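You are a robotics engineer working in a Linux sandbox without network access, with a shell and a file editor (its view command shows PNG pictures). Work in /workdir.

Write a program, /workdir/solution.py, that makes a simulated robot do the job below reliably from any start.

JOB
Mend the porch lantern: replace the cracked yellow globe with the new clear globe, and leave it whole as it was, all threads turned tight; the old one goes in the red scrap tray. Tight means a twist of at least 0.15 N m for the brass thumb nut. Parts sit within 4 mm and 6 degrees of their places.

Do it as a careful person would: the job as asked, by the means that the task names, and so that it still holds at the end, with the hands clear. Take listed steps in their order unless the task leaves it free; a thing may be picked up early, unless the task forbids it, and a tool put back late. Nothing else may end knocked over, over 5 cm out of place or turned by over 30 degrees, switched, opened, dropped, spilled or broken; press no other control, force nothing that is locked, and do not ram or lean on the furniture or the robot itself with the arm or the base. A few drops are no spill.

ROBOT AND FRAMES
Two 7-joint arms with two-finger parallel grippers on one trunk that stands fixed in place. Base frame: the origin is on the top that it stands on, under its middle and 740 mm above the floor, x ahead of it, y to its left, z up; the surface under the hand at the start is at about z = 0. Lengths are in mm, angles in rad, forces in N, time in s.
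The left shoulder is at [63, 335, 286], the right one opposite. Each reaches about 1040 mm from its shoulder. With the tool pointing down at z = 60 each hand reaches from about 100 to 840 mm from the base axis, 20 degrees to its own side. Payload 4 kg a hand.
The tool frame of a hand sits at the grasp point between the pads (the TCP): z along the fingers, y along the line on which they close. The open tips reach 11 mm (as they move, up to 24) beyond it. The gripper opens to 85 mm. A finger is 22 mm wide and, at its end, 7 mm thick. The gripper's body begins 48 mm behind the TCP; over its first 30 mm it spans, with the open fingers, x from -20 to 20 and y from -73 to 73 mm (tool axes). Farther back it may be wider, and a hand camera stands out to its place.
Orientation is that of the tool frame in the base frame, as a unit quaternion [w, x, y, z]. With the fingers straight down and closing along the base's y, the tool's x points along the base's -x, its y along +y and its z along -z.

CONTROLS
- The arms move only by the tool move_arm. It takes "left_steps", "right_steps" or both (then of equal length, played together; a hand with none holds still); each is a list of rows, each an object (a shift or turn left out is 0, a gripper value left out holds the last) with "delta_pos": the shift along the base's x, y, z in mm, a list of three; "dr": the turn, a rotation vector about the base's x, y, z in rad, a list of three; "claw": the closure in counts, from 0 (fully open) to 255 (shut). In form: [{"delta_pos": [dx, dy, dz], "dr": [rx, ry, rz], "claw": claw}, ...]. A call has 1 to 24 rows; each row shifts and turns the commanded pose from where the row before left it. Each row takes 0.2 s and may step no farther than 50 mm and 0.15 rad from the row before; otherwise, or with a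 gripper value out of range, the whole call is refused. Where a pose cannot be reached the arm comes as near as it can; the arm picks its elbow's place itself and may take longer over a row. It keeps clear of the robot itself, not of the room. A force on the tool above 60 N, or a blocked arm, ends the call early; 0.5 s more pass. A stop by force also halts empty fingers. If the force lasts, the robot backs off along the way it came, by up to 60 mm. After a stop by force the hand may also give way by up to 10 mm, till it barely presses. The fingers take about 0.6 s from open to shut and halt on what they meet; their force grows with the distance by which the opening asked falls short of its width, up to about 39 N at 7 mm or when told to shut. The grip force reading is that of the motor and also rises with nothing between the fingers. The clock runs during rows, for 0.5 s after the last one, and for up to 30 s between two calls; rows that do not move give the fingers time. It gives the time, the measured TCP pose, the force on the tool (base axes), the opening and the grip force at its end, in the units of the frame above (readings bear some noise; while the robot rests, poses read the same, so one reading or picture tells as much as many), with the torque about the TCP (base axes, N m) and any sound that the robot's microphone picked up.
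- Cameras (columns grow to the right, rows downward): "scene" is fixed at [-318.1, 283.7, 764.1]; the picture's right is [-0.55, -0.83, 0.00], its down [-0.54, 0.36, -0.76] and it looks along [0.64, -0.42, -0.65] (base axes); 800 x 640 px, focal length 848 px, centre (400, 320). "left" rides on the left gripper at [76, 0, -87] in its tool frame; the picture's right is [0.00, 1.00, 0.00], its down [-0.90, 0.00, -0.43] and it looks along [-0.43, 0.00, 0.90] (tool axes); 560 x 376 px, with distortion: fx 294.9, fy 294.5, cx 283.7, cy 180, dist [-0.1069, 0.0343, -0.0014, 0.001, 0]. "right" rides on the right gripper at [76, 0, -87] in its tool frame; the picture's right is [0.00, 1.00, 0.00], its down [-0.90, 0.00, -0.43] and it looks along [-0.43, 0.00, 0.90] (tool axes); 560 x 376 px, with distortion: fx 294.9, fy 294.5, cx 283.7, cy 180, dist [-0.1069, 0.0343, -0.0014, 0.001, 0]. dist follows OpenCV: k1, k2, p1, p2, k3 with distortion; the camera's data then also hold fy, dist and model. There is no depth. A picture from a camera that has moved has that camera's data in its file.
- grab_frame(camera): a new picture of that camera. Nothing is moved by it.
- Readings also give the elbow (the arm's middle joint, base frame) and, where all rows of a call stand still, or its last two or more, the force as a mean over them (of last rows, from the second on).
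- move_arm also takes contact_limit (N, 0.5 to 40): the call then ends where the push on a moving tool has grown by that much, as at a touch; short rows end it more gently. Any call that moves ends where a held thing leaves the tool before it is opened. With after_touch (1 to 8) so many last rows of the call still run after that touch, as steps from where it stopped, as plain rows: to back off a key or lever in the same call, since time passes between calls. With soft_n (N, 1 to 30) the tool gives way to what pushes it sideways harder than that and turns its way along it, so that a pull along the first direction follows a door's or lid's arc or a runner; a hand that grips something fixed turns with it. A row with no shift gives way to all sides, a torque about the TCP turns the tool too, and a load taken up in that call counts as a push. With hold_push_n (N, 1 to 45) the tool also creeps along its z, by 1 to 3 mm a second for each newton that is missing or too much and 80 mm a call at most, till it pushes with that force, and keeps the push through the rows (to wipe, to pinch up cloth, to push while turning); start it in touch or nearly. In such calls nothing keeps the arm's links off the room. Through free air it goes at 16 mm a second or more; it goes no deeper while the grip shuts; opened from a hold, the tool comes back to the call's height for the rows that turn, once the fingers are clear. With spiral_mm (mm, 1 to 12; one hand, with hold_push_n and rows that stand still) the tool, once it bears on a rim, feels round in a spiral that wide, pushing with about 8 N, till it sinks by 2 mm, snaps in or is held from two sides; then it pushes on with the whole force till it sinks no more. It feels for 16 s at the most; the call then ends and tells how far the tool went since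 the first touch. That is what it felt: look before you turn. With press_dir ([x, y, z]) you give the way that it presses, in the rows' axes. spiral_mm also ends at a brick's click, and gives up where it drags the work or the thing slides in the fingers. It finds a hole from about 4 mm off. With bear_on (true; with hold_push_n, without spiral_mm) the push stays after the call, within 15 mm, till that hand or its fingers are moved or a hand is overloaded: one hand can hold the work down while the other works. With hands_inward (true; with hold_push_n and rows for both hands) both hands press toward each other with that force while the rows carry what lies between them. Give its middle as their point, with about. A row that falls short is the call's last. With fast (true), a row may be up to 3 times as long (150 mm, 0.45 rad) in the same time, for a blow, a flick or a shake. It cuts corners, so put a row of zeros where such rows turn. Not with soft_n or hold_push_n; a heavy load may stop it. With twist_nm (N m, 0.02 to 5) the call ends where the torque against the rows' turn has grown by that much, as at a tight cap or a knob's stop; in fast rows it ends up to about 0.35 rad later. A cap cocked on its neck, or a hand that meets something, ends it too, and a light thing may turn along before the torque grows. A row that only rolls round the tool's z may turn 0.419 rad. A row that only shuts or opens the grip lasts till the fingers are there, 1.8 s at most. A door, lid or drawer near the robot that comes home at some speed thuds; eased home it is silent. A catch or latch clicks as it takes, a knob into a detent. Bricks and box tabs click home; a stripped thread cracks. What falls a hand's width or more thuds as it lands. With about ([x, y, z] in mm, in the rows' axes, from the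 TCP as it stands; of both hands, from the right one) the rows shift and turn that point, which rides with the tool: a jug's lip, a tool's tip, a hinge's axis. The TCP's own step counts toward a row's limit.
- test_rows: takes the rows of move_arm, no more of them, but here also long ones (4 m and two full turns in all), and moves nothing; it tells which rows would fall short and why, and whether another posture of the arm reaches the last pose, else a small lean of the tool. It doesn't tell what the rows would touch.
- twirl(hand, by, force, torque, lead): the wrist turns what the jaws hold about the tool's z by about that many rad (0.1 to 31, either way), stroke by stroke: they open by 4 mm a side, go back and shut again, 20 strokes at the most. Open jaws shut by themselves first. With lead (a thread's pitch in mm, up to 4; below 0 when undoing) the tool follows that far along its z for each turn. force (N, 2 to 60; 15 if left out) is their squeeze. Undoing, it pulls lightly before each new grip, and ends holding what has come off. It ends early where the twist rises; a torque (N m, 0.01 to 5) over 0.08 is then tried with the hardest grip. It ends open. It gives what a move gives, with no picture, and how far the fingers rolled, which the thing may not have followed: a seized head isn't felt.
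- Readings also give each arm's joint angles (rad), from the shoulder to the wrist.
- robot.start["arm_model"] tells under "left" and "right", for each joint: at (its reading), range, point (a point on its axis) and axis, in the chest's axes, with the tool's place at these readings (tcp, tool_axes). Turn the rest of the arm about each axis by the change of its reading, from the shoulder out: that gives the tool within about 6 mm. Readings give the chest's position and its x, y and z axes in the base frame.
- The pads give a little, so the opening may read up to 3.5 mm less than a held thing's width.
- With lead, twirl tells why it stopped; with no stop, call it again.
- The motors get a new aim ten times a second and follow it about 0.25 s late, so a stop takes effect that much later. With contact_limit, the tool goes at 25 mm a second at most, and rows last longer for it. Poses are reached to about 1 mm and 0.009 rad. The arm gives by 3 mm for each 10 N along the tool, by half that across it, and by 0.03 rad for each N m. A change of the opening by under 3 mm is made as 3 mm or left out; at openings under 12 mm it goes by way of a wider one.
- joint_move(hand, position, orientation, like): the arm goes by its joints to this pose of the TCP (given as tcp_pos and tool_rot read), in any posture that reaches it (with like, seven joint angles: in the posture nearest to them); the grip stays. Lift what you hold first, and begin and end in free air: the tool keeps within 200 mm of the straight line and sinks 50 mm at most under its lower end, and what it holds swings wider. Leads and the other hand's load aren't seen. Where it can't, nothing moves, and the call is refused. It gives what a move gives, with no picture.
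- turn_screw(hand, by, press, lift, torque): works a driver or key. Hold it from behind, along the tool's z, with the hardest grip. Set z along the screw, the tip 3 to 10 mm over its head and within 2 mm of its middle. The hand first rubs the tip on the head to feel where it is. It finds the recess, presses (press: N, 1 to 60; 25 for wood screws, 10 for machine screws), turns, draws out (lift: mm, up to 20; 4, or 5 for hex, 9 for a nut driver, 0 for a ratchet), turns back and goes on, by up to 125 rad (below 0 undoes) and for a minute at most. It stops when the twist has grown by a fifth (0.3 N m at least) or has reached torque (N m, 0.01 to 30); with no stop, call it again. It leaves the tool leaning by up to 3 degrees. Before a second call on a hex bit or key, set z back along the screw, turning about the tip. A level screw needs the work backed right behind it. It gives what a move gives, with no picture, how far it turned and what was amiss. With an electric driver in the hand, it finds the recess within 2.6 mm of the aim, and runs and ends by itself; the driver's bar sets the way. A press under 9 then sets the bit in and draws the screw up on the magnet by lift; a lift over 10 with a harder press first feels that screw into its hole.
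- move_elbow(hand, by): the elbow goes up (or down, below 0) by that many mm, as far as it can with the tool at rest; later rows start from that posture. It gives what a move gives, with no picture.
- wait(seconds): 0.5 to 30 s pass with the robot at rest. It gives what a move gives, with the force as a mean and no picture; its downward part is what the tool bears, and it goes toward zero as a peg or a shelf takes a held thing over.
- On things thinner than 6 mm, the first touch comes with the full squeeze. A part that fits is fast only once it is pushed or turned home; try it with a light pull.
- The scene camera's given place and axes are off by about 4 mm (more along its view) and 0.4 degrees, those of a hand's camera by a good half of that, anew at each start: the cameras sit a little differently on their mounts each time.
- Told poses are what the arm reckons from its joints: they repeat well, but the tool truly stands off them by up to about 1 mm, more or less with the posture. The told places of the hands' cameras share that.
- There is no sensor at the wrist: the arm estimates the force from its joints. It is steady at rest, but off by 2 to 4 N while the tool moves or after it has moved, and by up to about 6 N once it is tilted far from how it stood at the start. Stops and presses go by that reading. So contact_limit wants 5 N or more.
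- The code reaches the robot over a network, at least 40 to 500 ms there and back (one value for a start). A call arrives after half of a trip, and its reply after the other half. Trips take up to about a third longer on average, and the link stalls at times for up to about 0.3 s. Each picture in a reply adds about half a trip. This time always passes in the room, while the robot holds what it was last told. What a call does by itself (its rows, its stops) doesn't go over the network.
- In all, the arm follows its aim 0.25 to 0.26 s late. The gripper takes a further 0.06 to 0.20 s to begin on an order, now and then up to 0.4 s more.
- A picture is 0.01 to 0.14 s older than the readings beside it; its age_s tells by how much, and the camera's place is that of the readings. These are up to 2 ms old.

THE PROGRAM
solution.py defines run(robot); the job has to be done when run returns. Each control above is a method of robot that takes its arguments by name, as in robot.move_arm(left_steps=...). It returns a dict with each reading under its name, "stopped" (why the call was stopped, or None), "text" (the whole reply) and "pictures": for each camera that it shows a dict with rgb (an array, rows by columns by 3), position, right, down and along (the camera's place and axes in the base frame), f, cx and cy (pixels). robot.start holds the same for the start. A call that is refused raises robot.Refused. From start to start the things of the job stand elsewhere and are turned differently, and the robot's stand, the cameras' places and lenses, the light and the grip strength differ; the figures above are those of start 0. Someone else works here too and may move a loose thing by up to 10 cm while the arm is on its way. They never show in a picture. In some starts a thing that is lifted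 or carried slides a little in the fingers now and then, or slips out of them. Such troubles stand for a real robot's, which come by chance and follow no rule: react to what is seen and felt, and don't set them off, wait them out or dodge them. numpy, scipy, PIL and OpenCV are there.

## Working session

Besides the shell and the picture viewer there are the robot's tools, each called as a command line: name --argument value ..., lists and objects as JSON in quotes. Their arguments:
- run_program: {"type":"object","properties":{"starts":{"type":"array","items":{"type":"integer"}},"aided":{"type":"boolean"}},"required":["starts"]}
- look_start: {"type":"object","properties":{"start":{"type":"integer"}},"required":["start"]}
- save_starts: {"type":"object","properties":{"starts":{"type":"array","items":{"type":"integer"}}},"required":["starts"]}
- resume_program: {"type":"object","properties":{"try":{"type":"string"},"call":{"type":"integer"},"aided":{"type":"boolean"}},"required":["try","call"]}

Start 0 reads:
time_s: 0.0
left_tcp_pos: [349.8, 138.8, 425.8]
left_tool_rot: [0.0, -0.001, 1.0, 0.0]
left_force: [0.1, 0.2, 0.1]
left_torque: [-0.02, 0.02, 0.02]
left_opening: 85.2
left_finger_force: 0.1
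left_joint angles: [0.49, 0.084, -0.099, 1.391, 0.009, 1.667, 2.552]
left_elbow: [93.1, 318.2, 704.9]
right_tcp_pos: [317.3, -202.2, 416.1]
right_tool_rot: [0.001, -0.001, 1.0, -0.001]
right_force: [-0.2, -0.3, 0.4]
right_torque: [0.04, -0.03, -0.01]
right_opening: 85.2
right_finger_force: 0.0
right_joint angles: [0.703, -0.072, 0.222, 1.576, 0.019, 1.634, 2.662]
right_elbow: [42.1, -353.0, 705.8]
chest position: [0.0, -0.1, 285.7]
chest axes: [[1.0, 0.0004, 0.0], [-0.0004, 1.0, 0.0], [0.0, 0.0, 1.0]]
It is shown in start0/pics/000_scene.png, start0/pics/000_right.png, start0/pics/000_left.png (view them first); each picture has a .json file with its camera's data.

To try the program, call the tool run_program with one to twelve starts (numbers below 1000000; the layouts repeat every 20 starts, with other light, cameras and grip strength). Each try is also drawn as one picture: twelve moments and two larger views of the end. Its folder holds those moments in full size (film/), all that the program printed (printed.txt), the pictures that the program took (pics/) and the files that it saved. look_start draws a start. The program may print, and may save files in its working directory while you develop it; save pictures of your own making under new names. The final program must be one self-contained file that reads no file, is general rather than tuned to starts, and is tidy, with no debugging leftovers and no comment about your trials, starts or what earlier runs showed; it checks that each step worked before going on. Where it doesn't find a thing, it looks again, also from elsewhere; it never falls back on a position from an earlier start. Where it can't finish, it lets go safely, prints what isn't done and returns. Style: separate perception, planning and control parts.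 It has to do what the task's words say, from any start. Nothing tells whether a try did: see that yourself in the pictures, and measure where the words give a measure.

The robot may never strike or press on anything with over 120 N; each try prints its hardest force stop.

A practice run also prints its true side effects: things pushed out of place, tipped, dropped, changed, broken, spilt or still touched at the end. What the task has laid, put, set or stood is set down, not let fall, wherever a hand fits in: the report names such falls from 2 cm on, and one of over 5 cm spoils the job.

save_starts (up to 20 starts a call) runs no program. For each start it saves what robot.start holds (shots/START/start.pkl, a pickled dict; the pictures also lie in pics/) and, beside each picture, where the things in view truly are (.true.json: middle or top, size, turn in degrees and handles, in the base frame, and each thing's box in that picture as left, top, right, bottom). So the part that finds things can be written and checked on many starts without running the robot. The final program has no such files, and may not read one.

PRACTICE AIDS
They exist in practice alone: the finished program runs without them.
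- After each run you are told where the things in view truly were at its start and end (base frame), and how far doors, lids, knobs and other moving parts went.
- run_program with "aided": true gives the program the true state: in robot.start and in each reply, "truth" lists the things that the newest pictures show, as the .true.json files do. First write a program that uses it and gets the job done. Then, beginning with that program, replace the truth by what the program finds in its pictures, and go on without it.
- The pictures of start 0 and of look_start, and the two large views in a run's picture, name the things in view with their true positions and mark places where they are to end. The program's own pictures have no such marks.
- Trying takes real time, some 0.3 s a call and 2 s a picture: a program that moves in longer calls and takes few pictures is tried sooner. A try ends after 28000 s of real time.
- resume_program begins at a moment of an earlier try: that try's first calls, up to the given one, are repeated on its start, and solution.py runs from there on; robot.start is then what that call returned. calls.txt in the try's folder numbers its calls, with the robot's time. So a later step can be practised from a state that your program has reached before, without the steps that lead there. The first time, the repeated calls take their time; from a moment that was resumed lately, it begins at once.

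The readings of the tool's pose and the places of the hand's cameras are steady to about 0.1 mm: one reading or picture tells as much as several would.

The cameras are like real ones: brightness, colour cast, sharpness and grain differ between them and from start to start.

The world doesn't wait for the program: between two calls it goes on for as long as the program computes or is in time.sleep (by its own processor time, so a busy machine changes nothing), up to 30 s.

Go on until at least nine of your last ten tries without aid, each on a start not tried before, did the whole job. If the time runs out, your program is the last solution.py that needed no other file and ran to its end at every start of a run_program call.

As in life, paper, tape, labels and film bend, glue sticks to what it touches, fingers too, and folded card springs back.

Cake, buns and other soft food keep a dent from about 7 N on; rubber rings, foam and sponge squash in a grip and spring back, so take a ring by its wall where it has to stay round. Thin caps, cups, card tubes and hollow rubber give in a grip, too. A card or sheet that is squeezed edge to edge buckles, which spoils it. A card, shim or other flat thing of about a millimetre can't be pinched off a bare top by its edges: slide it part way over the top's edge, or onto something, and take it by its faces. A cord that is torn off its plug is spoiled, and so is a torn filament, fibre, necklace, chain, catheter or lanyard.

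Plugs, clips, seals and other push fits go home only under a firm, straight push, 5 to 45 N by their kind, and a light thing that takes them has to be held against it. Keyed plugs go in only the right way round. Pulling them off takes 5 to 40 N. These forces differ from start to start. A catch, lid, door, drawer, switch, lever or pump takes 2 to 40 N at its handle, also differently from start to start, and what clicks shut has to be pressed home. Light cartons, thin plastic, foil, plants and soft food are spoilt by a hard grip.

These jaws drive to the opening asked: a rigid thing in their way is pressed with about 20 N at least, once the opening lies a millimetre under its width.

```bash
cd /workdir; ls -laR . | head -50; cat start0/pics/*.json; nproc; python3 -V
```

```text
.:
total 16
drwxr-xr-x  4 agent agent 4096 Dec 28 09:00 .
drwxr-xr-x 22 root  root  4096 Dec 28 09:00 ..
drwxr-xr-x  2 agent agent 4096 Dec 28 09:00 pics
drwxr-xr-x  3 agent agent 4096 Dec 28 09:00 start0

./pics:
total 8
drwxr-xr-x 2 agent agent 4096 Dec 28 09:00 .
drwxr-xr-x 4 agent agent 4096 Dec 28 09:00 ..

./start0:
total 12
drwxr-xr-x 3 agent agent 4096 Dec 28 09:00 .
drwxr-xr-x 4 agent agent 4096 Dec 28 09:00 ..
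drwxr-xr-x 2 agent agent 4096 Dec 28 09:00 pics

./start0/pics:
total 1252
drwxr-xr-x 2 agent agent   4096 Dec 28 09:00 .
drwxr-xr-x 3 agent agent   4096 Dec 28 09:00 ..
-rw-r--r-- 1 agent agent    272 Jan  1  1970 000_left.json
-rw-r--r-- 1 agent agent 263710 Jan  1  1970 000_left.png
-rw-r--r-- 1 agent agent    269 Jan  1  1970 000_right.json
-rw-r--r-- 1 agent agent 289409 Jan  1  1970 000_right.png
-rw-r--r-- 1 agent agent    197 Jan  1  1970 000_scene.json
-rw-r--r-- 1 agent agent 701407 Jan  1  1970 000_scene.png
{"position": [273.9, 138.9, 513.5], "right": [-0.0008, 1.0, -0.0012], "down": [0.9032, 0.0012, 0.4292], "along": [0.4292, -0.0007, -0.9032], "f": 294.9, "cx": 283.7, "cy": 180.0, "fy": 294.5, "dist": [-0.1069, 0.0343, -0.0014, 0.001, 0], "model": "radial", "age_s": 0.025}{"position": [240.9, -200.9, 503.4], "right": [-0.0011, 1.0, -0.0034], "down": [0.9028, 0.0025, 0.43], "along": [0.43, -0.0026, -0.9028], "f": 294.9, "cx": 283.7, "cy": 180.0, "fy": 294.5, "dist": [-0.1069, 0.0343, -0.0014, 0.001, 0], "model": "radial", "age_s": 0.034}{"position": [-318.1, 283.7, 764.1], "right": [-0.5521, -0.8338, 0.0], "down": [-0.5396, 0.3573, -0.7624], "along": [0.6357, -0.4209, -0.6471], "f": 847.8, "cx": 400.0, "cy": 320.0, "age_s": 0.107}2
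Python 3.13.15
```

View /workdir/start0/pics/000_scene.png

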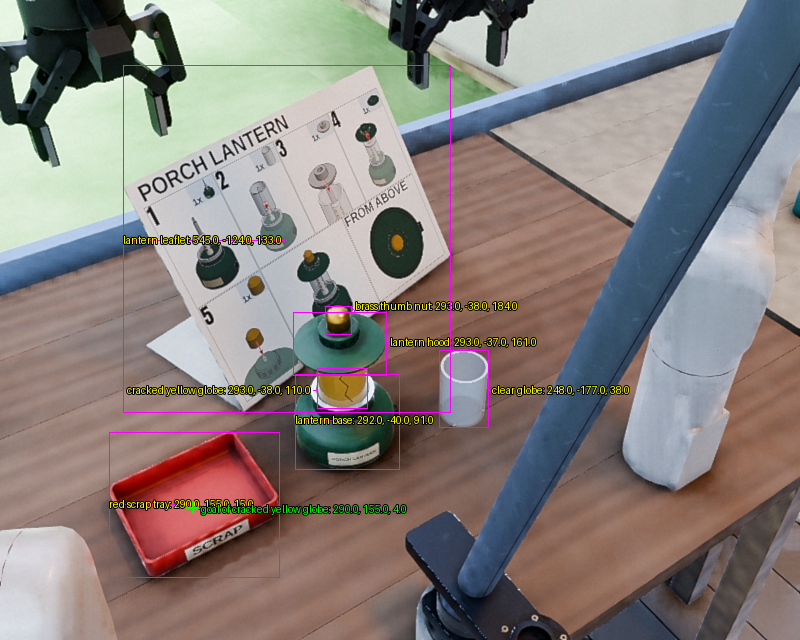

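View /workdir/start0/pics/000_right.png

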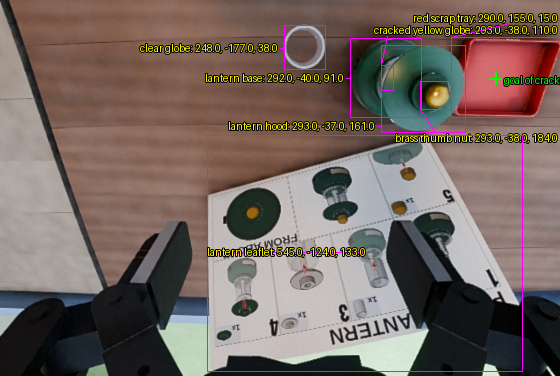

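View /workdir/start0/pics/000_left.png

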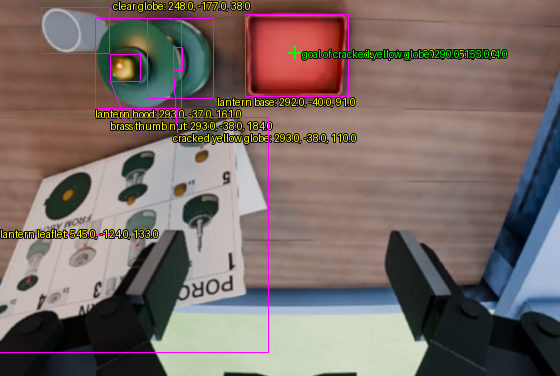

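save_starts --starts '[0,1,2,3,4,5,6,7,8,9,10,11,12,13,14,15,16,17,18,19]'

```text
shots/0: start.pkl, pics/000_scene.true.json, pics/000_right.true.json, pics/000_left.true.json
shots/1: start.pkl, pics/000_scene.true.json, pics/000_right.true.json, pics/000_left.true.json
shots/2: start.pkl, pics/000_scene.true.json, pics/000_right.true.json, pics/000_left.true.json
shots/3: start.pkl, pics/000_scene.true.json, pics/000_right.true.json, pics/000_left.true.json
shots/4: start.pkl, pics/000_scene.true.json, pics/000_right.true.json, pics/000_left.true.json
shots/5: start.pkl, pics/000_scene.true.json, pics/000_right.true.json, pics/000_left.true.json
shots/6: start.pkl, pics/000_scene.true.json, pics/000_right.true.json, pics/000_left.true.json
shots/7: start.pkl, pics/000_scene.true.json, pics/000_right.true.json, pics/000_left.true.json
shots/8: start.pkl, pics/000_scene.true.json, pics/000_right.true.json, pics/000_left.true.json
shots/9: start.pkl, pics/000_scene.true.json, pics/000_right.true.json, pics/000_left.true.json
shots/10: start.pkl, pics/000_scene.true.json, pics/000_right.true.json, pics/000_left.true.json
shots/11: start.pkl, pics/000_scene.true.json, pics/000_right.true.json, pics/000_left.true.json
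shots/12: start.pkl, pics/000_scene.true.json, pics/000_right.true.json, pics/000_left.true.json
shots/13: start.pkl, pics/000_scene.true.json, pics/000_right.true.json, pics/000_left.true.json
shots/14: start.pkl, pics/000_scene.true.json, pics/000_right.true.json, pics/000_left.true.json
shots/15: start.pkl, pics/000_scene.true.json, pics/000_right.true.json, pics/000_left.true.json
shots/16: start.pkl, pics/000_scene.true.json, pics/000_right.true.json, pics/000_left.true.json
shots/17: start.pkl, pics/000_scene.true.json, pics/000_right.true.json, pics/000_left.true.json
shots/18: start.pkl, pics/000_scene.true.json, pics/000_right.true.json, pics/000_left.true.json
shots/19: start.pkl, pics/000_scene.true.json, pics/000_right.true.json, pics/000_left.true.json
```

```bash
cd /workdir; cat shots/0/pics/000_scene.true.json; echo; ls -R shots/0; python3 -c "
import pickle
s=pickle.load(open('shots/0/start.pkl','rb'))
for k,v in s.items():
    if k=='pictures':
        for c,p in v.items(): print(c,{a:(b if a!='rgb' else b.shape) for a,b in p.items()})
    else: print(k,':',v)
"; pip list 2>/dev/null
```

```text
{"time_s": 0.0, "things": [{"name": "lantern base", "centre": [292.0, -40.0, 91.0], "size": [122.0, 116.0, 182.0], "yaw": -109.0, "tilt": 0, "foot_top_z": [0.0, 182.0], "box": [295, 374, 399, 469]}, {"name": "clear globe", "centre": [248.0, -177.0, 38.0], "size": [56.0, 56.0, 75.0], "yaw": 119.0, "tilt": 0, "foot_top_z": [0.0, 75.0], "box": [439, 350, 488, 427]}, {"name": "lantern hood", "centre": [293.0, -37.0, 161.0], "size": [100.0, 100.0, 25.0], "yaw": -109.0, "tilt": 0, "foot_top_z": [148.0, 173.0], "box": [293, 312, 386, 375]}, {"name": "brass thumb nut", "centre": [293.0, -38.0, 184.0], "size": [26.0, 26.0, 22.0], "yaw": -109.0, "tilt": 0, "foot_top_z":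 [173.0, 195.0], "box": [325, 306, 351, 334]}, {"name": "cracked yellow globe", "centre": [293.0, -38.0, 110.0], "size": [56.0, 56.0, 75.0], "yaw": -109.0, "tilt": 0, "foot_top_z": [72.0, 147.0], "box": [317, 368, 367, 408]}, {"name": "scrap", "top": [290.0, 155.0, 4.0], "size": [144.0, 114.0], "yaw": -90.0}, {"name": "lantern leaflet", "centre": [545.0, -124.0, 133.0], "size": [420.0, 193.0, 265.0], "yaw": -73.0, "tilt": 0, "foot_top_z": [0.0, 265.0], "box": [123, 65, 450, 412]}, {"name": "red scrap tray", "centre": [290.0, 155.0, 15.0], "size": [150.0, 120.0, 30.0], "yaw": -90.0, "tilt": 0, "foot_top_z": [0.0, 30.0], "box": [109, 432, 279, 577]}]}
shots/0:
pics
start.pkl

shots/0/pics:
000_left.json
000_left.png
000_left.true.json
000_right.json
000_right.png
000_right.true.json
000_scene.json
000_scene.png
000_scene.true.json
stopped : None
text : time_s: 0.0
left_tcp_pos: [349.8, 138.8, 425.8]
left_tool_rot: [0.0, -0.001, 1.0, 0.0]
left_force: [0.1, 0.2, 0.1]
left_torque: [-0.02, 0.02, 0.02]
left_opening: 85.2
left_finger_force: 0.1
left_joint angles: [0.49, 0.084, -0.099, 1.391, 0.009, 1.667, 2.552]
left_elbow: [93.1, 318.2, 704.9]
right_tcp_pos: [317.3, -202.2, 416.1]
right_tool_rot: [0.001, -0.001, 1.0, -0.001]
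right_force: [-0.2, -0.3, 0.4]
right_torque: [0.04, -0.03, -0.01]
right_opening: 85.2
right_finger_force: 0.0
right_joint angles: [0.703, -0.072, 0.222, 1.576, 0.019, 1.634, 2.662]
right_elbow: [42.1, -353.0, 705.8]
chest position: [0.0, -0.1, 285.7]
chest axes: [[1.0, 0.0004, 0.0], [-0.0004, 1.0, 0.0], [0.0, 0.0, 1.0]]
time_s : 0.0
left_tcp_pos : [349.8, 138.8, 425.8]
left_tool_rot : [0.0, -0.001, 1.0, 0.0]
left_force : [0.1, 0.2, 0.1]
left_torque : [-0.02, 0.02, 0.02]
left_opening : 85.2
left_finger_force : 0.1
left_joint angles : [0.49, 0.084, -0.099, 1.391, 0.009, 1.667, 2.552]
left_elbow : [93.1, 318.2, 704.9]
right_tcp_pos : [317.3, -202.2, 416.1]
right_tool_rot : [0.001, -0.001, 1.0, -0.001]
right_force : [-0.2, -0.3, 0.4]
right_torque : [0.04, -0.03, -0.01]
right_opening : 85.2
right_finger_force : 0.0
right_joint angles : [0.703, -0.072, 0.222, 1.576, 0.019, 1.634, 2.662]
right_elbow : [42.1, -353.0, 705.8]
chest position : [0.0, -0.1, 285.7]
chest axes : [[1.0, 0.0004, 0.0], [-0.0004, 1.0, 0.0], [0.0, 0.0, 1.0]]
scene {'position': array([-318.1,  283.7,  764.1]), 'right': array([-0.5521, -0.8338,  0.    ]), 'down': array([-0.5396,  0.3573, -0.7624]), 'along': array([ 0.6357, -0.4209, -0.6471]), 'f': 847.8, 'cx': 400.0, 'cy': 320.0, 'age_s': 0.107, 'rgb': (640, 800, 3)}
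right {'position': array([ 240.9, -200.9,  503.4]), 'right': array([-0.0011,  1.    , -0.0034]), 'down': array([0.9028, 0.0025, 0.43  ]), 'along': array([ 0.43  , -0.0026, -0.9028]), 'f': 294.9, 'cx': 283.7, 'cy': 180.0, 'fy': 294.5, 'dist': array([-0.1069,  0.0343, -0.0014,  0.001 ,  0.    ]), 'model': 'radial', 'age_s': 0.034, 'rgb': (376, 560, 3)}
left {'position': array([273.9, 138.9, 513.5]), 'right': array([-8.0e-04,  1.0e+00, -1.2e-03]), 'down': array([0.9032, 0.0012, 0.4292]), 'along': array([ 4.292e-01, -7.000e-04, -9.032e-01]), 'f': 294.9, 'cx': 283.7, 'cy': 180.0, 'fy': 294.5, 'dist': array([-0.1069,  0.0343, -0.0014,  0.001 ,  0.    ]), 'model': 'radial', 'age_s': 0.025, 'rgb': (376, 560, 3)}
arm_model : {'left': {'at': [0.49044, 0.08465, -0.10001, 1.39068, 0.00838, 1.66592, 2.55132], 'range': [[-3.05433, 3.05433], [-2.19911, 2.19911], [-3.05433, 3.05433], [0.03491, 2.53073], [-3.05433, 3.05433], [-2.04204, 2.04204], [-3.05433, 3.05433]], 'point': [[60.0, 330.0, -128.3], [62.5, 334.7, 0.0], [81.2, 332.0, 209.7], [93.4, 318.3, 419.3], [262.3, 197.7, 439.4], [349.8, 138.9, 449.5], [349.8, 138.7, 282.1]], 'axis': [[0.0, 0.0, -1.0], [0.4711, 0.8821, 0.0], [0.0745, -0.0398, 0.9964], [0.5565, 0.8308, -0.0084], [0.8275, -0.5533, 0.0958], [0.5559, 0.8313, 0.0], [0.0006, -0.0005, -1.0]], 'slides': [False, False, False, False, False, False, False], 'tcp': [349.9, 138.6, 140.0], 'tool_axes': [[-1.0, -0.0008, -0.0006], [-0.0008, 1.0, -0.0005], [0.0006, -0.0005, -1.0]]}, 'right': {'at': [0.70372, -0.07138, 0.22166, 1.5769, 0.01868, 1.63415, 2.66128], 'range': [[-3.05433, 3.05433], [-2.19911, 2.19911], [-3.05433, 3.05433], [0.03491, 2.53073], [-3.05433, 3.05433], [-2.04204, 2.04204], [-3.05433, 3.05433]], 'point': [[60.0, -330.0, -128.3], [63.5, -334.1, 0.0], [56.2, -348.7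, 209.9], [41.8, -352.7, 419.8], [223.2, -250.7, 433.2], [316.8, -201.6, 439.9], [316.9, -201.9, 272.4]], 'axis': [[0.0, 0.0, 1.0], [-0.6471, 0.7624, 0.0], [0.0544, 0.0461, -0.9975], [-0.4641, 0.8857, 0.0157], [-0.8845, -0.4623, -0.0635], [-0.4631, 0.8863, -0.003], [-0.0015, 0.0026, 1.0]], 'slides': [False, False, False, False, False, False, False], 'tcp': [317.2, -202.3, 130.4], 'tool_axes': [[-1.0, -0.0011, -0.0015], [-0.0011, 1.0, -0.0026], [0.0015, -0.0026, -1.0]]}}
```

```bash
cd /workdir; mkdir -p viz; python3 -c "
from PIL import Image
for g in range(0,20,6):
    ims=[Image.open(f'shots/{i}/pics/000_scene.png') for i in range(g,min(g+6,20))]
    W=Image.new('RGB',(2400,1280))
    for k,im in enumerate(ims): W.paste(im,((k%3)*800,(k//3)*640))
    W.save(f'viz/scene{g}.png')
"
python3 - <<'E'
import json
for i in range(20):
    t=json.load(open(f'/workdir/shots/{i}/pics/000_scene.true.json'))
    print(i,t if i==99 else '')
E
```

```text
0 
1 
2 
3 
4 
5 
6 
7 
8 
9 
10 
11 
12 
13 
14 
15 
16 
17 
18 
19 
```

View /workdir/viz/scene0.png

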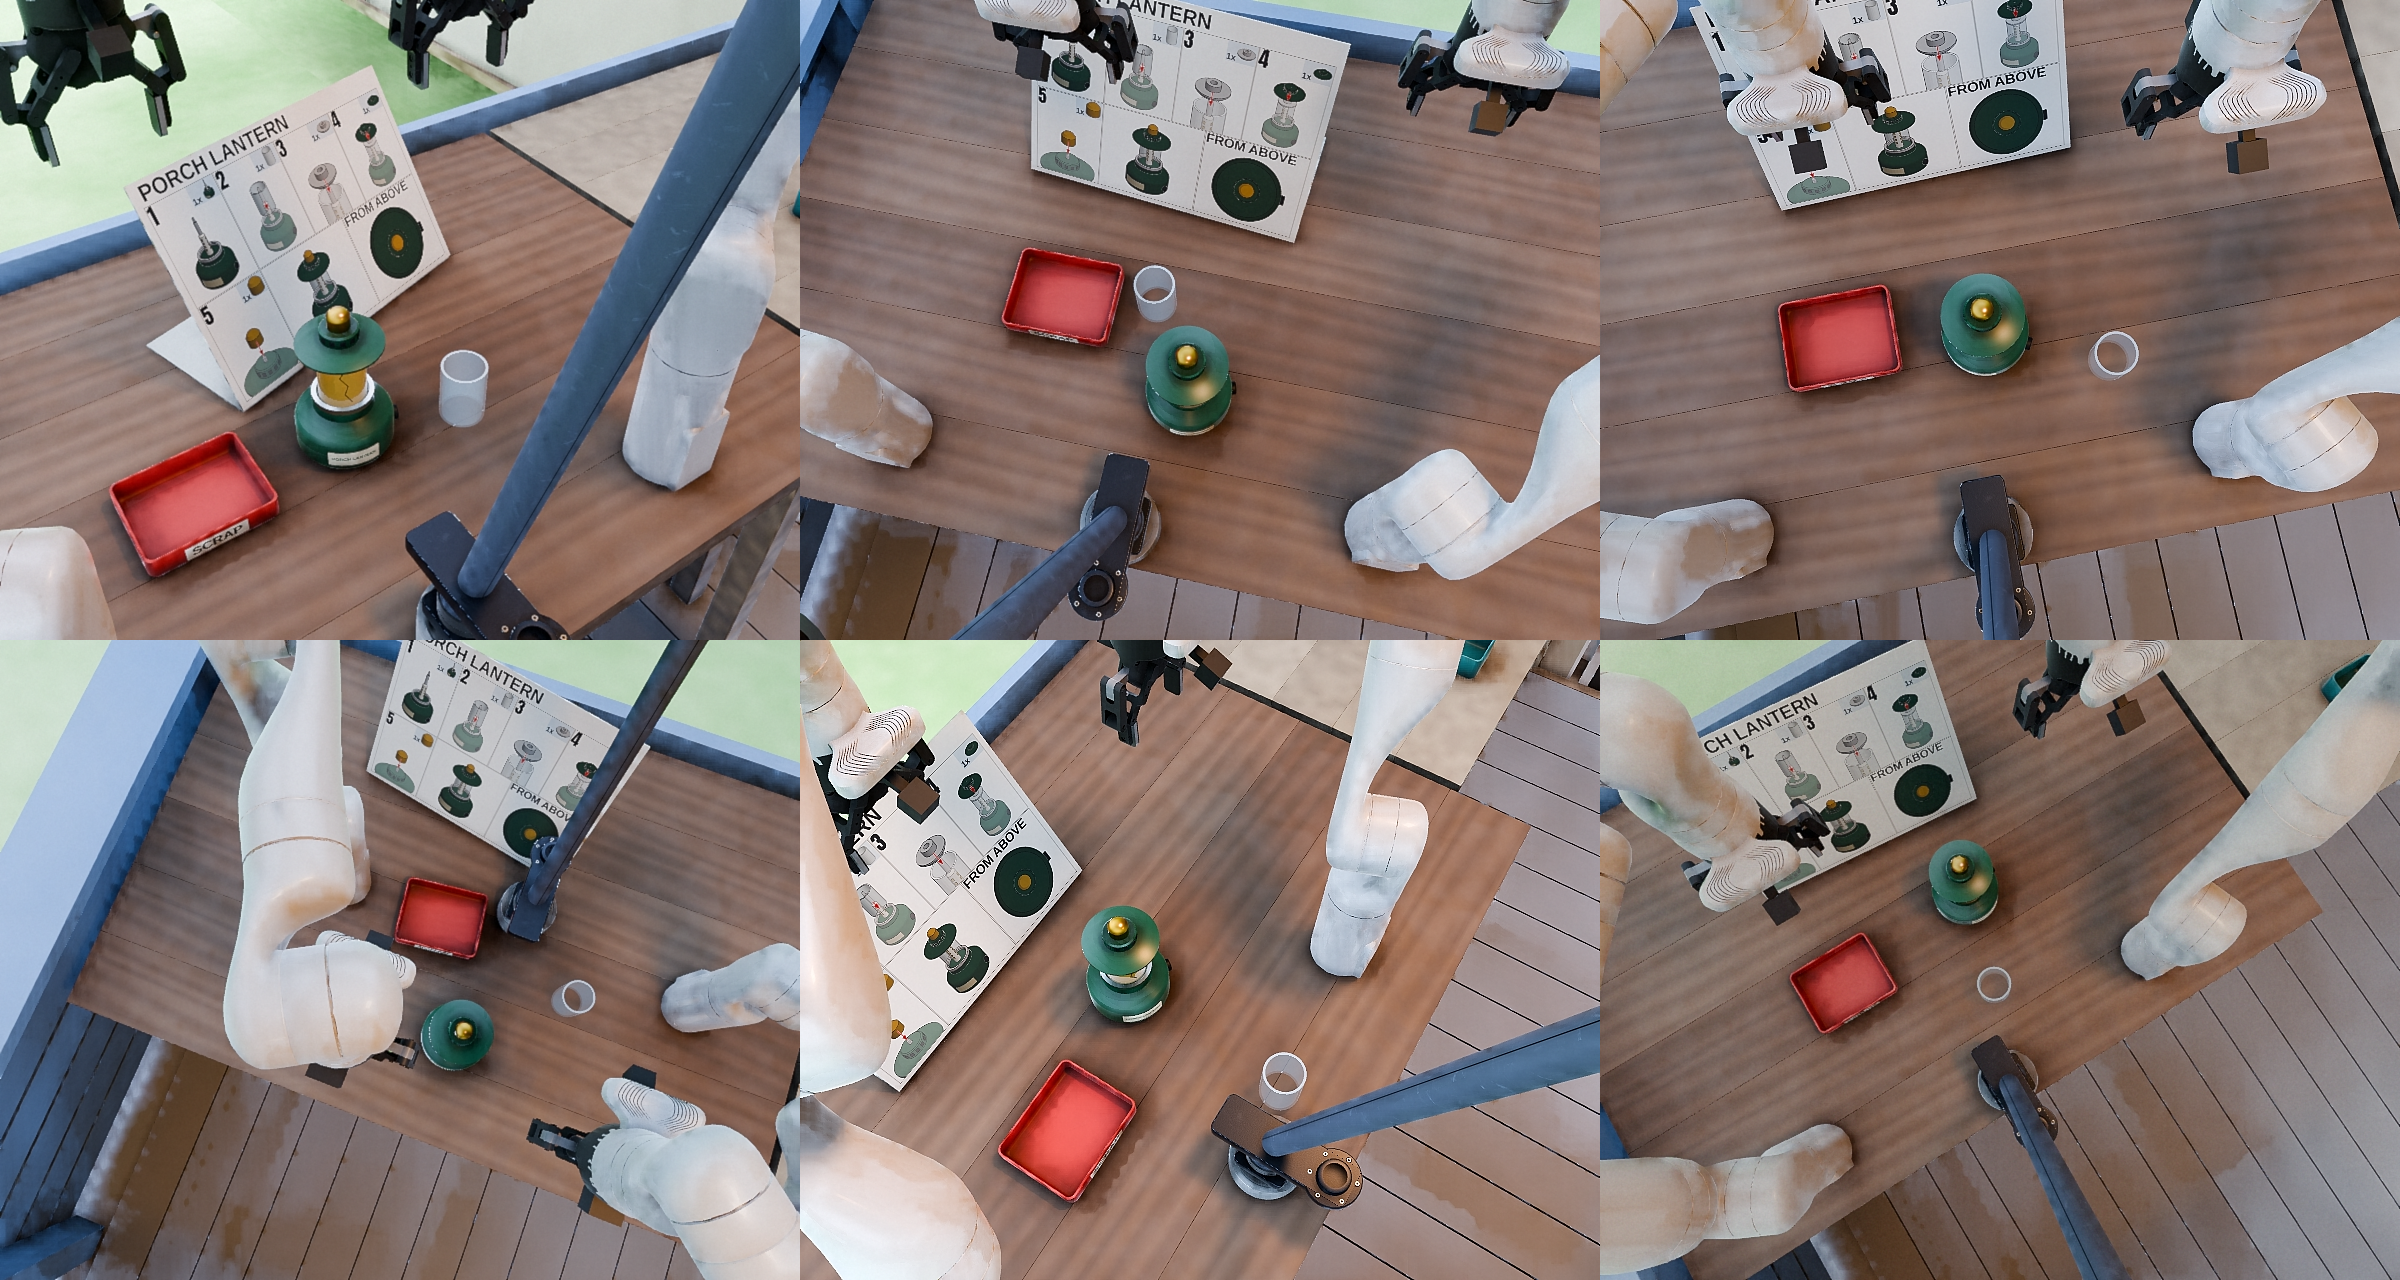

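```bash
cd /workdir; python3 - <<'E'
import json,pickle
for i in range(20):
    T={}
    for c in ['scene','left','right']:
        for t in json.load(open(f'/workdir/shots/{i}/pics/000_{c}.true.json'))['things']:
            T.setdefault(t['name'],t).setdefault('cams',[]).append(c[0])
    s=pickle.load(open(f'shots/{i}/start.pkl','rb'))
    print(i,s['left_tcp_pos'],s['right_tcp_pos'],s['pictures']['scene']['position'],s['pictures']['scene']['f'],s['chest position'])
    for n,t in sorted(T.items()):
        if n=='scrap': continue
        print('    ',n[:22].ljust(22),t.get('centre',t.get('top')),t['size'],t['yaw'],''.join(t['cams']))
E
```

```text
0 [349.8, 138.8, 425.8] [317.3, -202.2, 416.1] [-318.1  283.7  764.1] 847.8 [0.0, -0.1, 285.7]
     brass thumb nut        [293.0, -38.0, 184.0] [26.0, 26.0, 22.0] -109.0 slr
     clear globe            [248.0, -177.0, 38.0] [56.0, 56.0, 75.0] 119.0 slr
     cracked yellow globe   [293.0, -38.0, 110.0] [56.0, 56.0, 75.0] -109.0 slr
     lantern base           [292.0, -40.0, 91.0] [122.0, 116.0, 182.0] -109.0 slr
     lantern hood           [293.0, -37.0, 161.0] [100.0, 100.0, 25.0] -109.0 slr
     lantern leaflet        [545.0, -124.0, 133.0] [420.0, 193.0, 265.0] -73.0 slr
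     red scrap tray         [290.0, 155.0, 15.0] [150.0, 120.0, 30.0] -90.0 slr
1 [441.6, 128.3, 343.5] [461.2, -287.6, 350.0] [ -55.2 -117.8 1021.8] 752.9 [0.0, -0.1, 285.7]
     brass thumb nut        [188.0, -49.0, 184.0] [26.0, 26.0, 22.0] -74.0 slr
     clear globe            [312.0, 24.0, 38.0] [56.0, 56.0, 75.0] 178.0 slr
     lantern base           [189.0, -52.0, 91.0] [122.0, 116.0, 182.0] -74.0 slr
     lantern hood           [188.0, -49.0, 161.0] [100.0, 100.0, 25.0] -74.0 slr
     lantern leaflet        [564.0, 45.0, 133.0] [420.0, 193.0, 265.0] -96.0 slr
     red scrap tray         [290.0, 155.0, 15.0] [150.0, 120.0, 30.0] -90.0 slr
2 [452.1, 82.3, 323.1] [373.2, -269.5, 350.3] [  99.9  -33.6 1024.5] 749.2 [-0.0, 0.0, 285.9]
     brass thumb nut        [260.0, -39.0, 184.0] [26.0, 26.0, 22.0] -116.0 slr
     clear globe            [193.0, -197.0, 38.0] [56.0, 56.0, 75.0] 62.0 slr
     cracked yellow globe   [260.0, -39.0, 110.0] [56.0, 56.0, 75.0] -116.0 slr
     lantern base           [259.0, -42.0, 91.0] [122.0, 116.0, 182.0] -116.0 slr
     lantern hood           [260.0, -39.0, 161.0] [100.0, 100.0, 25.0] -116.0 slr
     lantern leaflet        [592.0, 4.0, 133.0] [420.0, 193.0, 265.0] -88.0 slr
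     red scrap tray         [290.0, 155.0, 15.0] [150.0, 120.0, 30.0] -90.0 slr
3 [359.2, 112.8, 381.1] [332.8, -175.9, 423.6] [ 348.2 -114.6 1092. ] 612.7 [0.1, -0.0, 285.6]
     brass thumb nut        [261.0, -45.0, 184.0] [26.0, 26.0, 22.0] 94.0 slr
     clear globe            [128.0, 125.0, 38.0] [56.0, 56.0, 75.0] 21.0 slr
     cracked yellow globe   [261.0, -45.0, 110.0] [56.0, 56.0, 75.0] 94.0 slr
     lantern base           [261.0, -42.0, 91.0] [122.0, 116.0, 182.0] 94.0 slr
     lantern hood           [261.0, -45.0, 161.0] [100.0, 100.0, 25.0] 94.0 slr
4 [460.0, 4.8, 402.9] [351.6, -296.4, 358.3] [ -42.1  224.  1031.6] 779.0 [-0.1, 0.1, 285.9]
     brass thumb nut        [291.0, -111.0, 184.0] [26.0, 26.0, 22.0] -124.0 slr
     clear globe            [32.0, -92.0, 38.0] [56.0, 56.0, 75.0] 1.0 slr
     cracked yellow globe   [291.0, -111.0, 110.0] [56.0, 56.0, 75.0] -124.0 slr
     lantern base           [289.0, -114.0, 91.0] [122.0, 116.0, 182.0] -124.0 slr
     lantern hood           [291.0, -111.0, 161.0] [100.0, 100.0, 25.0] -124.0 slr
     lantern leaflet        [563.0, -28.0, 133.0] [420.0, 193.0, 265.0] -91.0 slr
5 [365.5, 87.1, 386.8] [349.6, -298.5, 396.2] [  66.9  -27.2 1046.7] 594.3 [-0.1, -0.0, 285.8]
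     brass thumb nut        [317.0, -110.0, 184.0] [26.0, 26.0, 22.0] -79.0 slr
     clear globe            [147.0, -64.0, 38.0] [56.0, 56.0, 75.0] 69.0 slr
     cracked yellow globe   [317.0, -110.0, 110.0] [56.0, 56.0, 75.0] -79.0 slr
     lantern base           [318.0, -113.0, 91.0] [122.0, 116.0, 182.0] -79.0 slr
     lantern hood           [317.0, -110.0, 161.0] [100.0, 100.0, 25.0] -79.0 slr
     lantern leaflet        [574.0, -19.0, 133.0] [420.0, 193.0, 265.0] -95.0 slr
     red scrap tray         [290.0, 155.0, 15.0] [150.0, 120.0, 30.0] -90.0 slr
6 [472.7, 268.6, 365.8] [370.1, -69.4, 423.2] [ 22.6 277.1 955.5] 692.5 [-0.0, -0.1, 285.8]
     brass thumb nut        [332.0, 43.0, 184.0] [26.0, 26.0, 22.0] -114.0 slr
     clear globe            [254.0, -126.0, 38.0] [56.0, 56.0, 75.0] -82.0 slr
     cracked yellow globe   [332.0, 43.0, 110.0] [56.0, 56.0, 75.0] -114.0 slr
     lantern base           [331.0, 40.0, 91.0] [122.0, 116.0, 182.0] -114.0 slr
     lantern hood           [332.0, 43.0, 161.0] [100.0, 100.0, 25.0] -114.0 slr
     lantern leaflet        [575.0, 54.0, 133.0] [420.0, 193.0, 265.0] -91.0 slr
     red scrap tray         [290.0, 255.0, 15.0] [150.0, 120.0, 30.0] -90.0 slr
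7 [375.9, 15.1, 452.8] [344.2, -420.7, 442.0] [  16.3 -124.3 1021.4] 666.1 [-0.2, -0.0, 285.8]
     brass thumb nut        [342.0, -174.0, 184.0] [26.0, 26.0, 22.0] -102.0 slr
     clear globe            [215.0, -245.0, 38.0] [56.0, 56.0, 75.0] 61.0 slr
     cracked yellow globe   [342.0, -174.0, 110.0] [56.0, 56.0, 75.0] -102.0 slr
     lantern base           [341.0, -177.0, 91.0] [122.0, 116.0, 182.0] -102.0 slr
     lantern hood           [342.0, -174.0, 161.0] [100.0, 100.0, 25.0] -102.0 slr
     lantern leaflet        [563.0, -107.0, 133.0] [420.0, 193.0, 265.0] -93.0 slr
8 [360.5, 106.5, 408.2] [342.3, -156.3, 419.5] [ -34.2 -177.4  994.8] 826.2 [0.0, 0.2, 285.7]
     brass thumb nut        [374.0, -39.0, 184.0] [26.0, 26.0, 22.0] -122.0 slr
     clear globe            [181.0, -29.0, 38.0] [56.0, 56.0, 75.0] -53.0 slr
     cracked yellow globe   [374.0, -39.0, 110.0] [56.0, 56.0, 75.0] -122.0 slr
     lantern base           [372.0, -41.0, 91.0] [122.0, 116.0, 182.0] -122.0 slr
     lantern hood           [374.0, -39.0, 161.0] [100.0, 100.0, 25.0] -122.0 slr
     lantern leaflet        [613.0, -47.0, 133.0] [420.0, 193.0, 265.0] -93.0 slr
     red scrap tray         [290.0, 155.0, 15.0] [150.0, 120.0, 30.0] -90.0 slr
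9 [375.4, 26.2, 452.8] [271.5, -260.3, 441.2] [ -40.  -202.1 1006. ] 597.0 [-0.0, 0.1, 285.9]
     brass thumb nut        [174.0, -63.0, 184.0] [26.0, 26.0, 22.0] -98.0 slr
     clear globe            [136.0, -197.0, 38.0] [56.0, 56.0, 75.0] -179.0 slr
     cracked yellow globe   [174.0, -63.0, 110.0] [56.0, 56.0, 75.0] -98.0 slr
     lantern base           [174.0, -66.0, 91.0] [122.0, 116.0, 182.0] -98.0 slr
     lantern hood           [174.0, -63.0, 161.0] [100.0, 100.0, 25.0] -98.0 slr
     lantern leaflet        [491.0, -60.0, 133.0] [420.0, 193.0, 265.0] -83.0 slr
10 [351.1, 135.3, 402.9] [339.4, -162.6, 448.5] [  40.4 -178.  1042.3] 697.1 [0.1, 0.2, 285.7]
     brass thumb nut        [268.0, -23.0, 184.0] [26.0, 26.0, 22.0] -69.0 slr
     clear globe            [136.0, -93.0, 38.0] [56.0, 56.0, 75.0] -130.0 slr
     lantern base           [270.0, -26.0, 91.0] [122.0, 116.0, 182.0] -69.0 slr
     lantern hood           [268.0, -23.0, 161.0] [100.0, 100.0, 25.0] -69.0 slr
     lantern leaflet        [568.0, -16.0, 133.0] [420.0, 193.0, 265.0] -83.0 slr
     red scrap tray         [290.0, 155.0, 15.0] [150.0, 120.0, 30.0] -90.0 slr
11 [369.6, 68.2, 438.5] [376.2, -264.9, 390.6] [ -80.6 -134.9 1000.1] 664.0 [0.1, 0.1, 285.7]
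     brass thumb nut        [227.0, -70.0, 184.0] [26.0, 26.0, 22.0] -82.0 slr
     clear globe            [141.0, -193.0, 38.0] [56.0, 56.0, 75.0] 9.0 slr
     cracked yellow globe   [227.0, -70.0, 110.0] [56.0, 56.0, 75.0] -82.0 slr
     lantern base           [228.0, -73.0, 91.0] [122.0, 116.0, 182.0] -82.0 slr
     lantern hood           [227.0, -70.0, 161.0] [100.0, 100.0, 25.0] -82.0 slr
     lantern leaflet        [550.0, -20.0, 133.0] [420.0, 193.0, 265.0] -107.0 slr
12 [457.3, 51.7, 404.4] [359.5, -286.0, 408.1] [  70.7   48.4 1032.7] 582.6 [-0.1, -0.0, 285.9]
     brass thumb nut        [328.0, -166.0, 184.0] [26.0, 26.0, 22.0] -85.0 slr
     clear globe            [158.0, -1.0, 38.0] [56.0, 56.0, 75.0] 47.0 slr
     cracked yellow globe   [328.0, -166.0, 110.0] [56.0, 56.0, 75.0] -85.0 slr
     lantern base           [328.0, -169.0, 91.0] [122.0, 116.0, 182.0] -85.0 slr
     lantern hood           [328.0, -166.0, 161.0] [100.0, 100.0, 25.0] -85.0 slr
     lantern leaflet        [595.0, -64.0, 133.0] [420.0, 193.0, 265.0] -97.0 slr
     red scrap tray         [290.0, 105.0, 15.0] [150.0, 120.0, 30.0] -90.0 slr
13 [341.3, 158.5, 436.3] [330.3, -180.4, 409.6] [-213.3 -133.1 1343.1] 879.2 [0.1, 0.0, 285.6]
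     brass thumb nut        [182.0, -33.0, 184.0] [26.0, 26.0, 22.0] -48.0 slr
     clear globe            [348.0, -81.0, 38.0] [56.0, 56.0, 75.0] -133.0 slr
     cracked yellow globe   [182.0, -33.0, 110.0] [56.0, 56.0, 75.0] -48.0 slr
     lantern base           [184.0, -35.0, 91.0] [122.0, 116.0, 182.0] -48.0 slr
     lantern hood           [182.0, -33.0, 161.0] [100.0, 100.0, 25.0] -48.0 slr
     lantern leaflet        [547.0, -78.0, 133.0] [420.0, 193.0, 265.0] -88.0 slr
     red scrap tray         [290.0, 205.0, 15.0] [150.0, 120.0, 30.0] -90.0 slr
14 [332.8, 176.1, 431.9] [356.8, -118.5, 386.9] [ -18.7 -110.9  968. ] 708.3 [-0.0, -0.0, 285.8]
     brass thumb nut        [142.0, -2.0, 184.0] [26.0, 26.0, 22.0] -87.0 slr
     clear globe            [319.0, -53.0, 38.0] [56.0, 56.0, 75.0] 82.0 slr
     lantern base           [143.0, -5.0, 91.0] [122.0, 116.0, 182.0] -87.0 slr
     lantern hood           [142.0, -2.0, 161.0] [100.0, 100.0, 25.0] -87.0 slr
     lantern leaflet        [484.0, 94.0, 133.0] [420.0, 193.0, 265.0] -86.0 slr
     red scrap tray         [190.0, 205.0, 15.0] [150.0, 120.0, 30.0] -90.0 slr
15 [436.1, 145.4, 349.1] [419.8, -188.3, 377.4] [ 261.6 -970.6  948.9] 879.2 [0.2, 0.0, 285.7]
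     brass thumb nut        [219.0, -6.0, 184.0] [26.0, 26.0, 22.0] -81.0 slr
     clear globe            [211.0, -146.0, 38.0] [56.0, 56.0, 75.0] -86.0 slr
     cracked yellow globe   [219.0, -6.0, 110.0] [56.0, 56.0, 75.0] -81.0 slr
     lantern base           [219.0, -9.0, 91.0] [122.0, 116.0, 182.0] -81.0 slr
     lantern hood           [219.0, -6.0, 161.0] [100.0, 100.0, 25.0] -81.0 slr
     lantern leaflet        [588.0, -70.0, 133.0] [420.0, 193.0, 265.0] -72.0 slr
     red scrap tray         [290.0, 155.0, 15.0] [150.0, 120.0, 30.0] -90.0 slr
16 [369.0, -73.2, 367.6] [318.3, -331.5, 406.7] [   3.5 -303.8  962.4] 681.0 [-0.0, 0.1, 285.6]
     brass thumb nut        [188.0, -125.0, 184.0] [26.0, 26.0, 22.0] -87.0 slr
     clear globe            [182.0, -267.0, 38.0] [56.0, 56.0, 75.0] -169.0 slr
     cracked yellow globe   [188.0, -125.0, 110.0] [56.0, 56.0, 75.0] -87.0 slr
     lantern base           [188.0, -128.0, 91.0] [122.0, 116.0, 182.0] -87.0 slr
     lantern hood           [188.0, -125.0, 161.0] [100.0, 100.0, 25.0] -87.0 slr
     lantern leaflet        [441.0, -17.0, 133.0] [420.0, 193.0, 265.0] -76.0 slr
     red scrap tray         [190.0, 55.0, 15.0] [150.0, 120.0, 30.0] -90.0 slr
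17 [418.8, 190.4, 386.7] [360.6, -108.2, 422.7] [-159.3 -492.7  784.4] 691.3 [-0.1, -0.0, 285.8]
     brass thumb nut        [235.0, 29.0, 184.0] [26.0, 26.0, 22.0] -101.0 slr
     clear globe            [88.0, -193.0, 38.0] [56.0, 56.0, 75.0] -59.0 slr
     cracked yellow globe   [235.0, 29.0, 110.0] [56.0, 56.0, 75.0] -101.0 slr
     lantern base           [234.0, 26.0, 91.0] [122.0, 116.0, 182.0] -101.0 slr
     lantern hood           [235.0, 29.0, 161.0] [100.0, 100.0, 25.0] -101.0 slr
     lantern leaflet        [422.0, 177.0, 133.0] [420.0, 193.0, 265.0] -89.0 slr
     red scrap tray         [240.0, 205.0, 15.0] [150.0, 120.0, 30.0] -90.0 slr
18 [362.8, 98.1, 385.0] [320.9, -196.3, 434.3] [-9.000e-01 -1.031e+02  9.550e+02] 862.3 [-0.1, -0.0, 285.9]
     brass thumb nut        [278.0, -28.0, 184.0] [26.0, 26.0, 22.0] -117.0 slr
     clear globe            [320.0, -162.0, 38.0] [56.0, 56.0, 75.0] 88.0 slr
     cracked yellow globe   [278.0, -28.0, 110.0] [56.0, 56.0, 75.0] -117.0 slr
     lantern base           [277.0, -30.0, 91.0] [122.0, 116.0, 182.0] -117.0 slr
     lantern hood           [278.0, -28.0, 161.0] [100.0, 100.0, 25.0] -117.0 slr
     lantern leaflet        [534.0, 82.0, 133.0] [420.0, 193.0, 265.0] -77.0 slr
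     red scrap tray         [240.0, 205.0, 15.0] [150.0, 120.0, 30.0] -90.0 slr
19 [358.8, 113.6, 416.0] [350.3, -137.0, 384.4] [-213.4  470.7  800.6] 879.2 [-0.1, -0.2, 286.0]
     brass thumb nut        [155.0, -11.0, 184.0] [26.0, 26.0, 22.0] -100.0 slr
     clear globe            [324.0, -85.0, 38.0] [56.0, 56.0, 75.0] 60.0 slr
     cracked yellow globe   [155.0, -11.0, 110.0] [56.0, 56.0, 75.0] -100.0 slr
     lantern base           [154.0, -14.0, 91.0] [122.0, 116.0, 182.0] -100.0 slr
     lantern hood           [155.0, -11.0, 161.0] [100.0, 100.0, 25.0] -100.0 slr
     lantern leaflet        [500.0, -129.0, 133.0] [420.0, 193.0, 265.0] -88.0 slr
     red scrap tray         [290.0, 155.0, 15.0] [150.0, 120.0, 30.0] -90.0 slr
```

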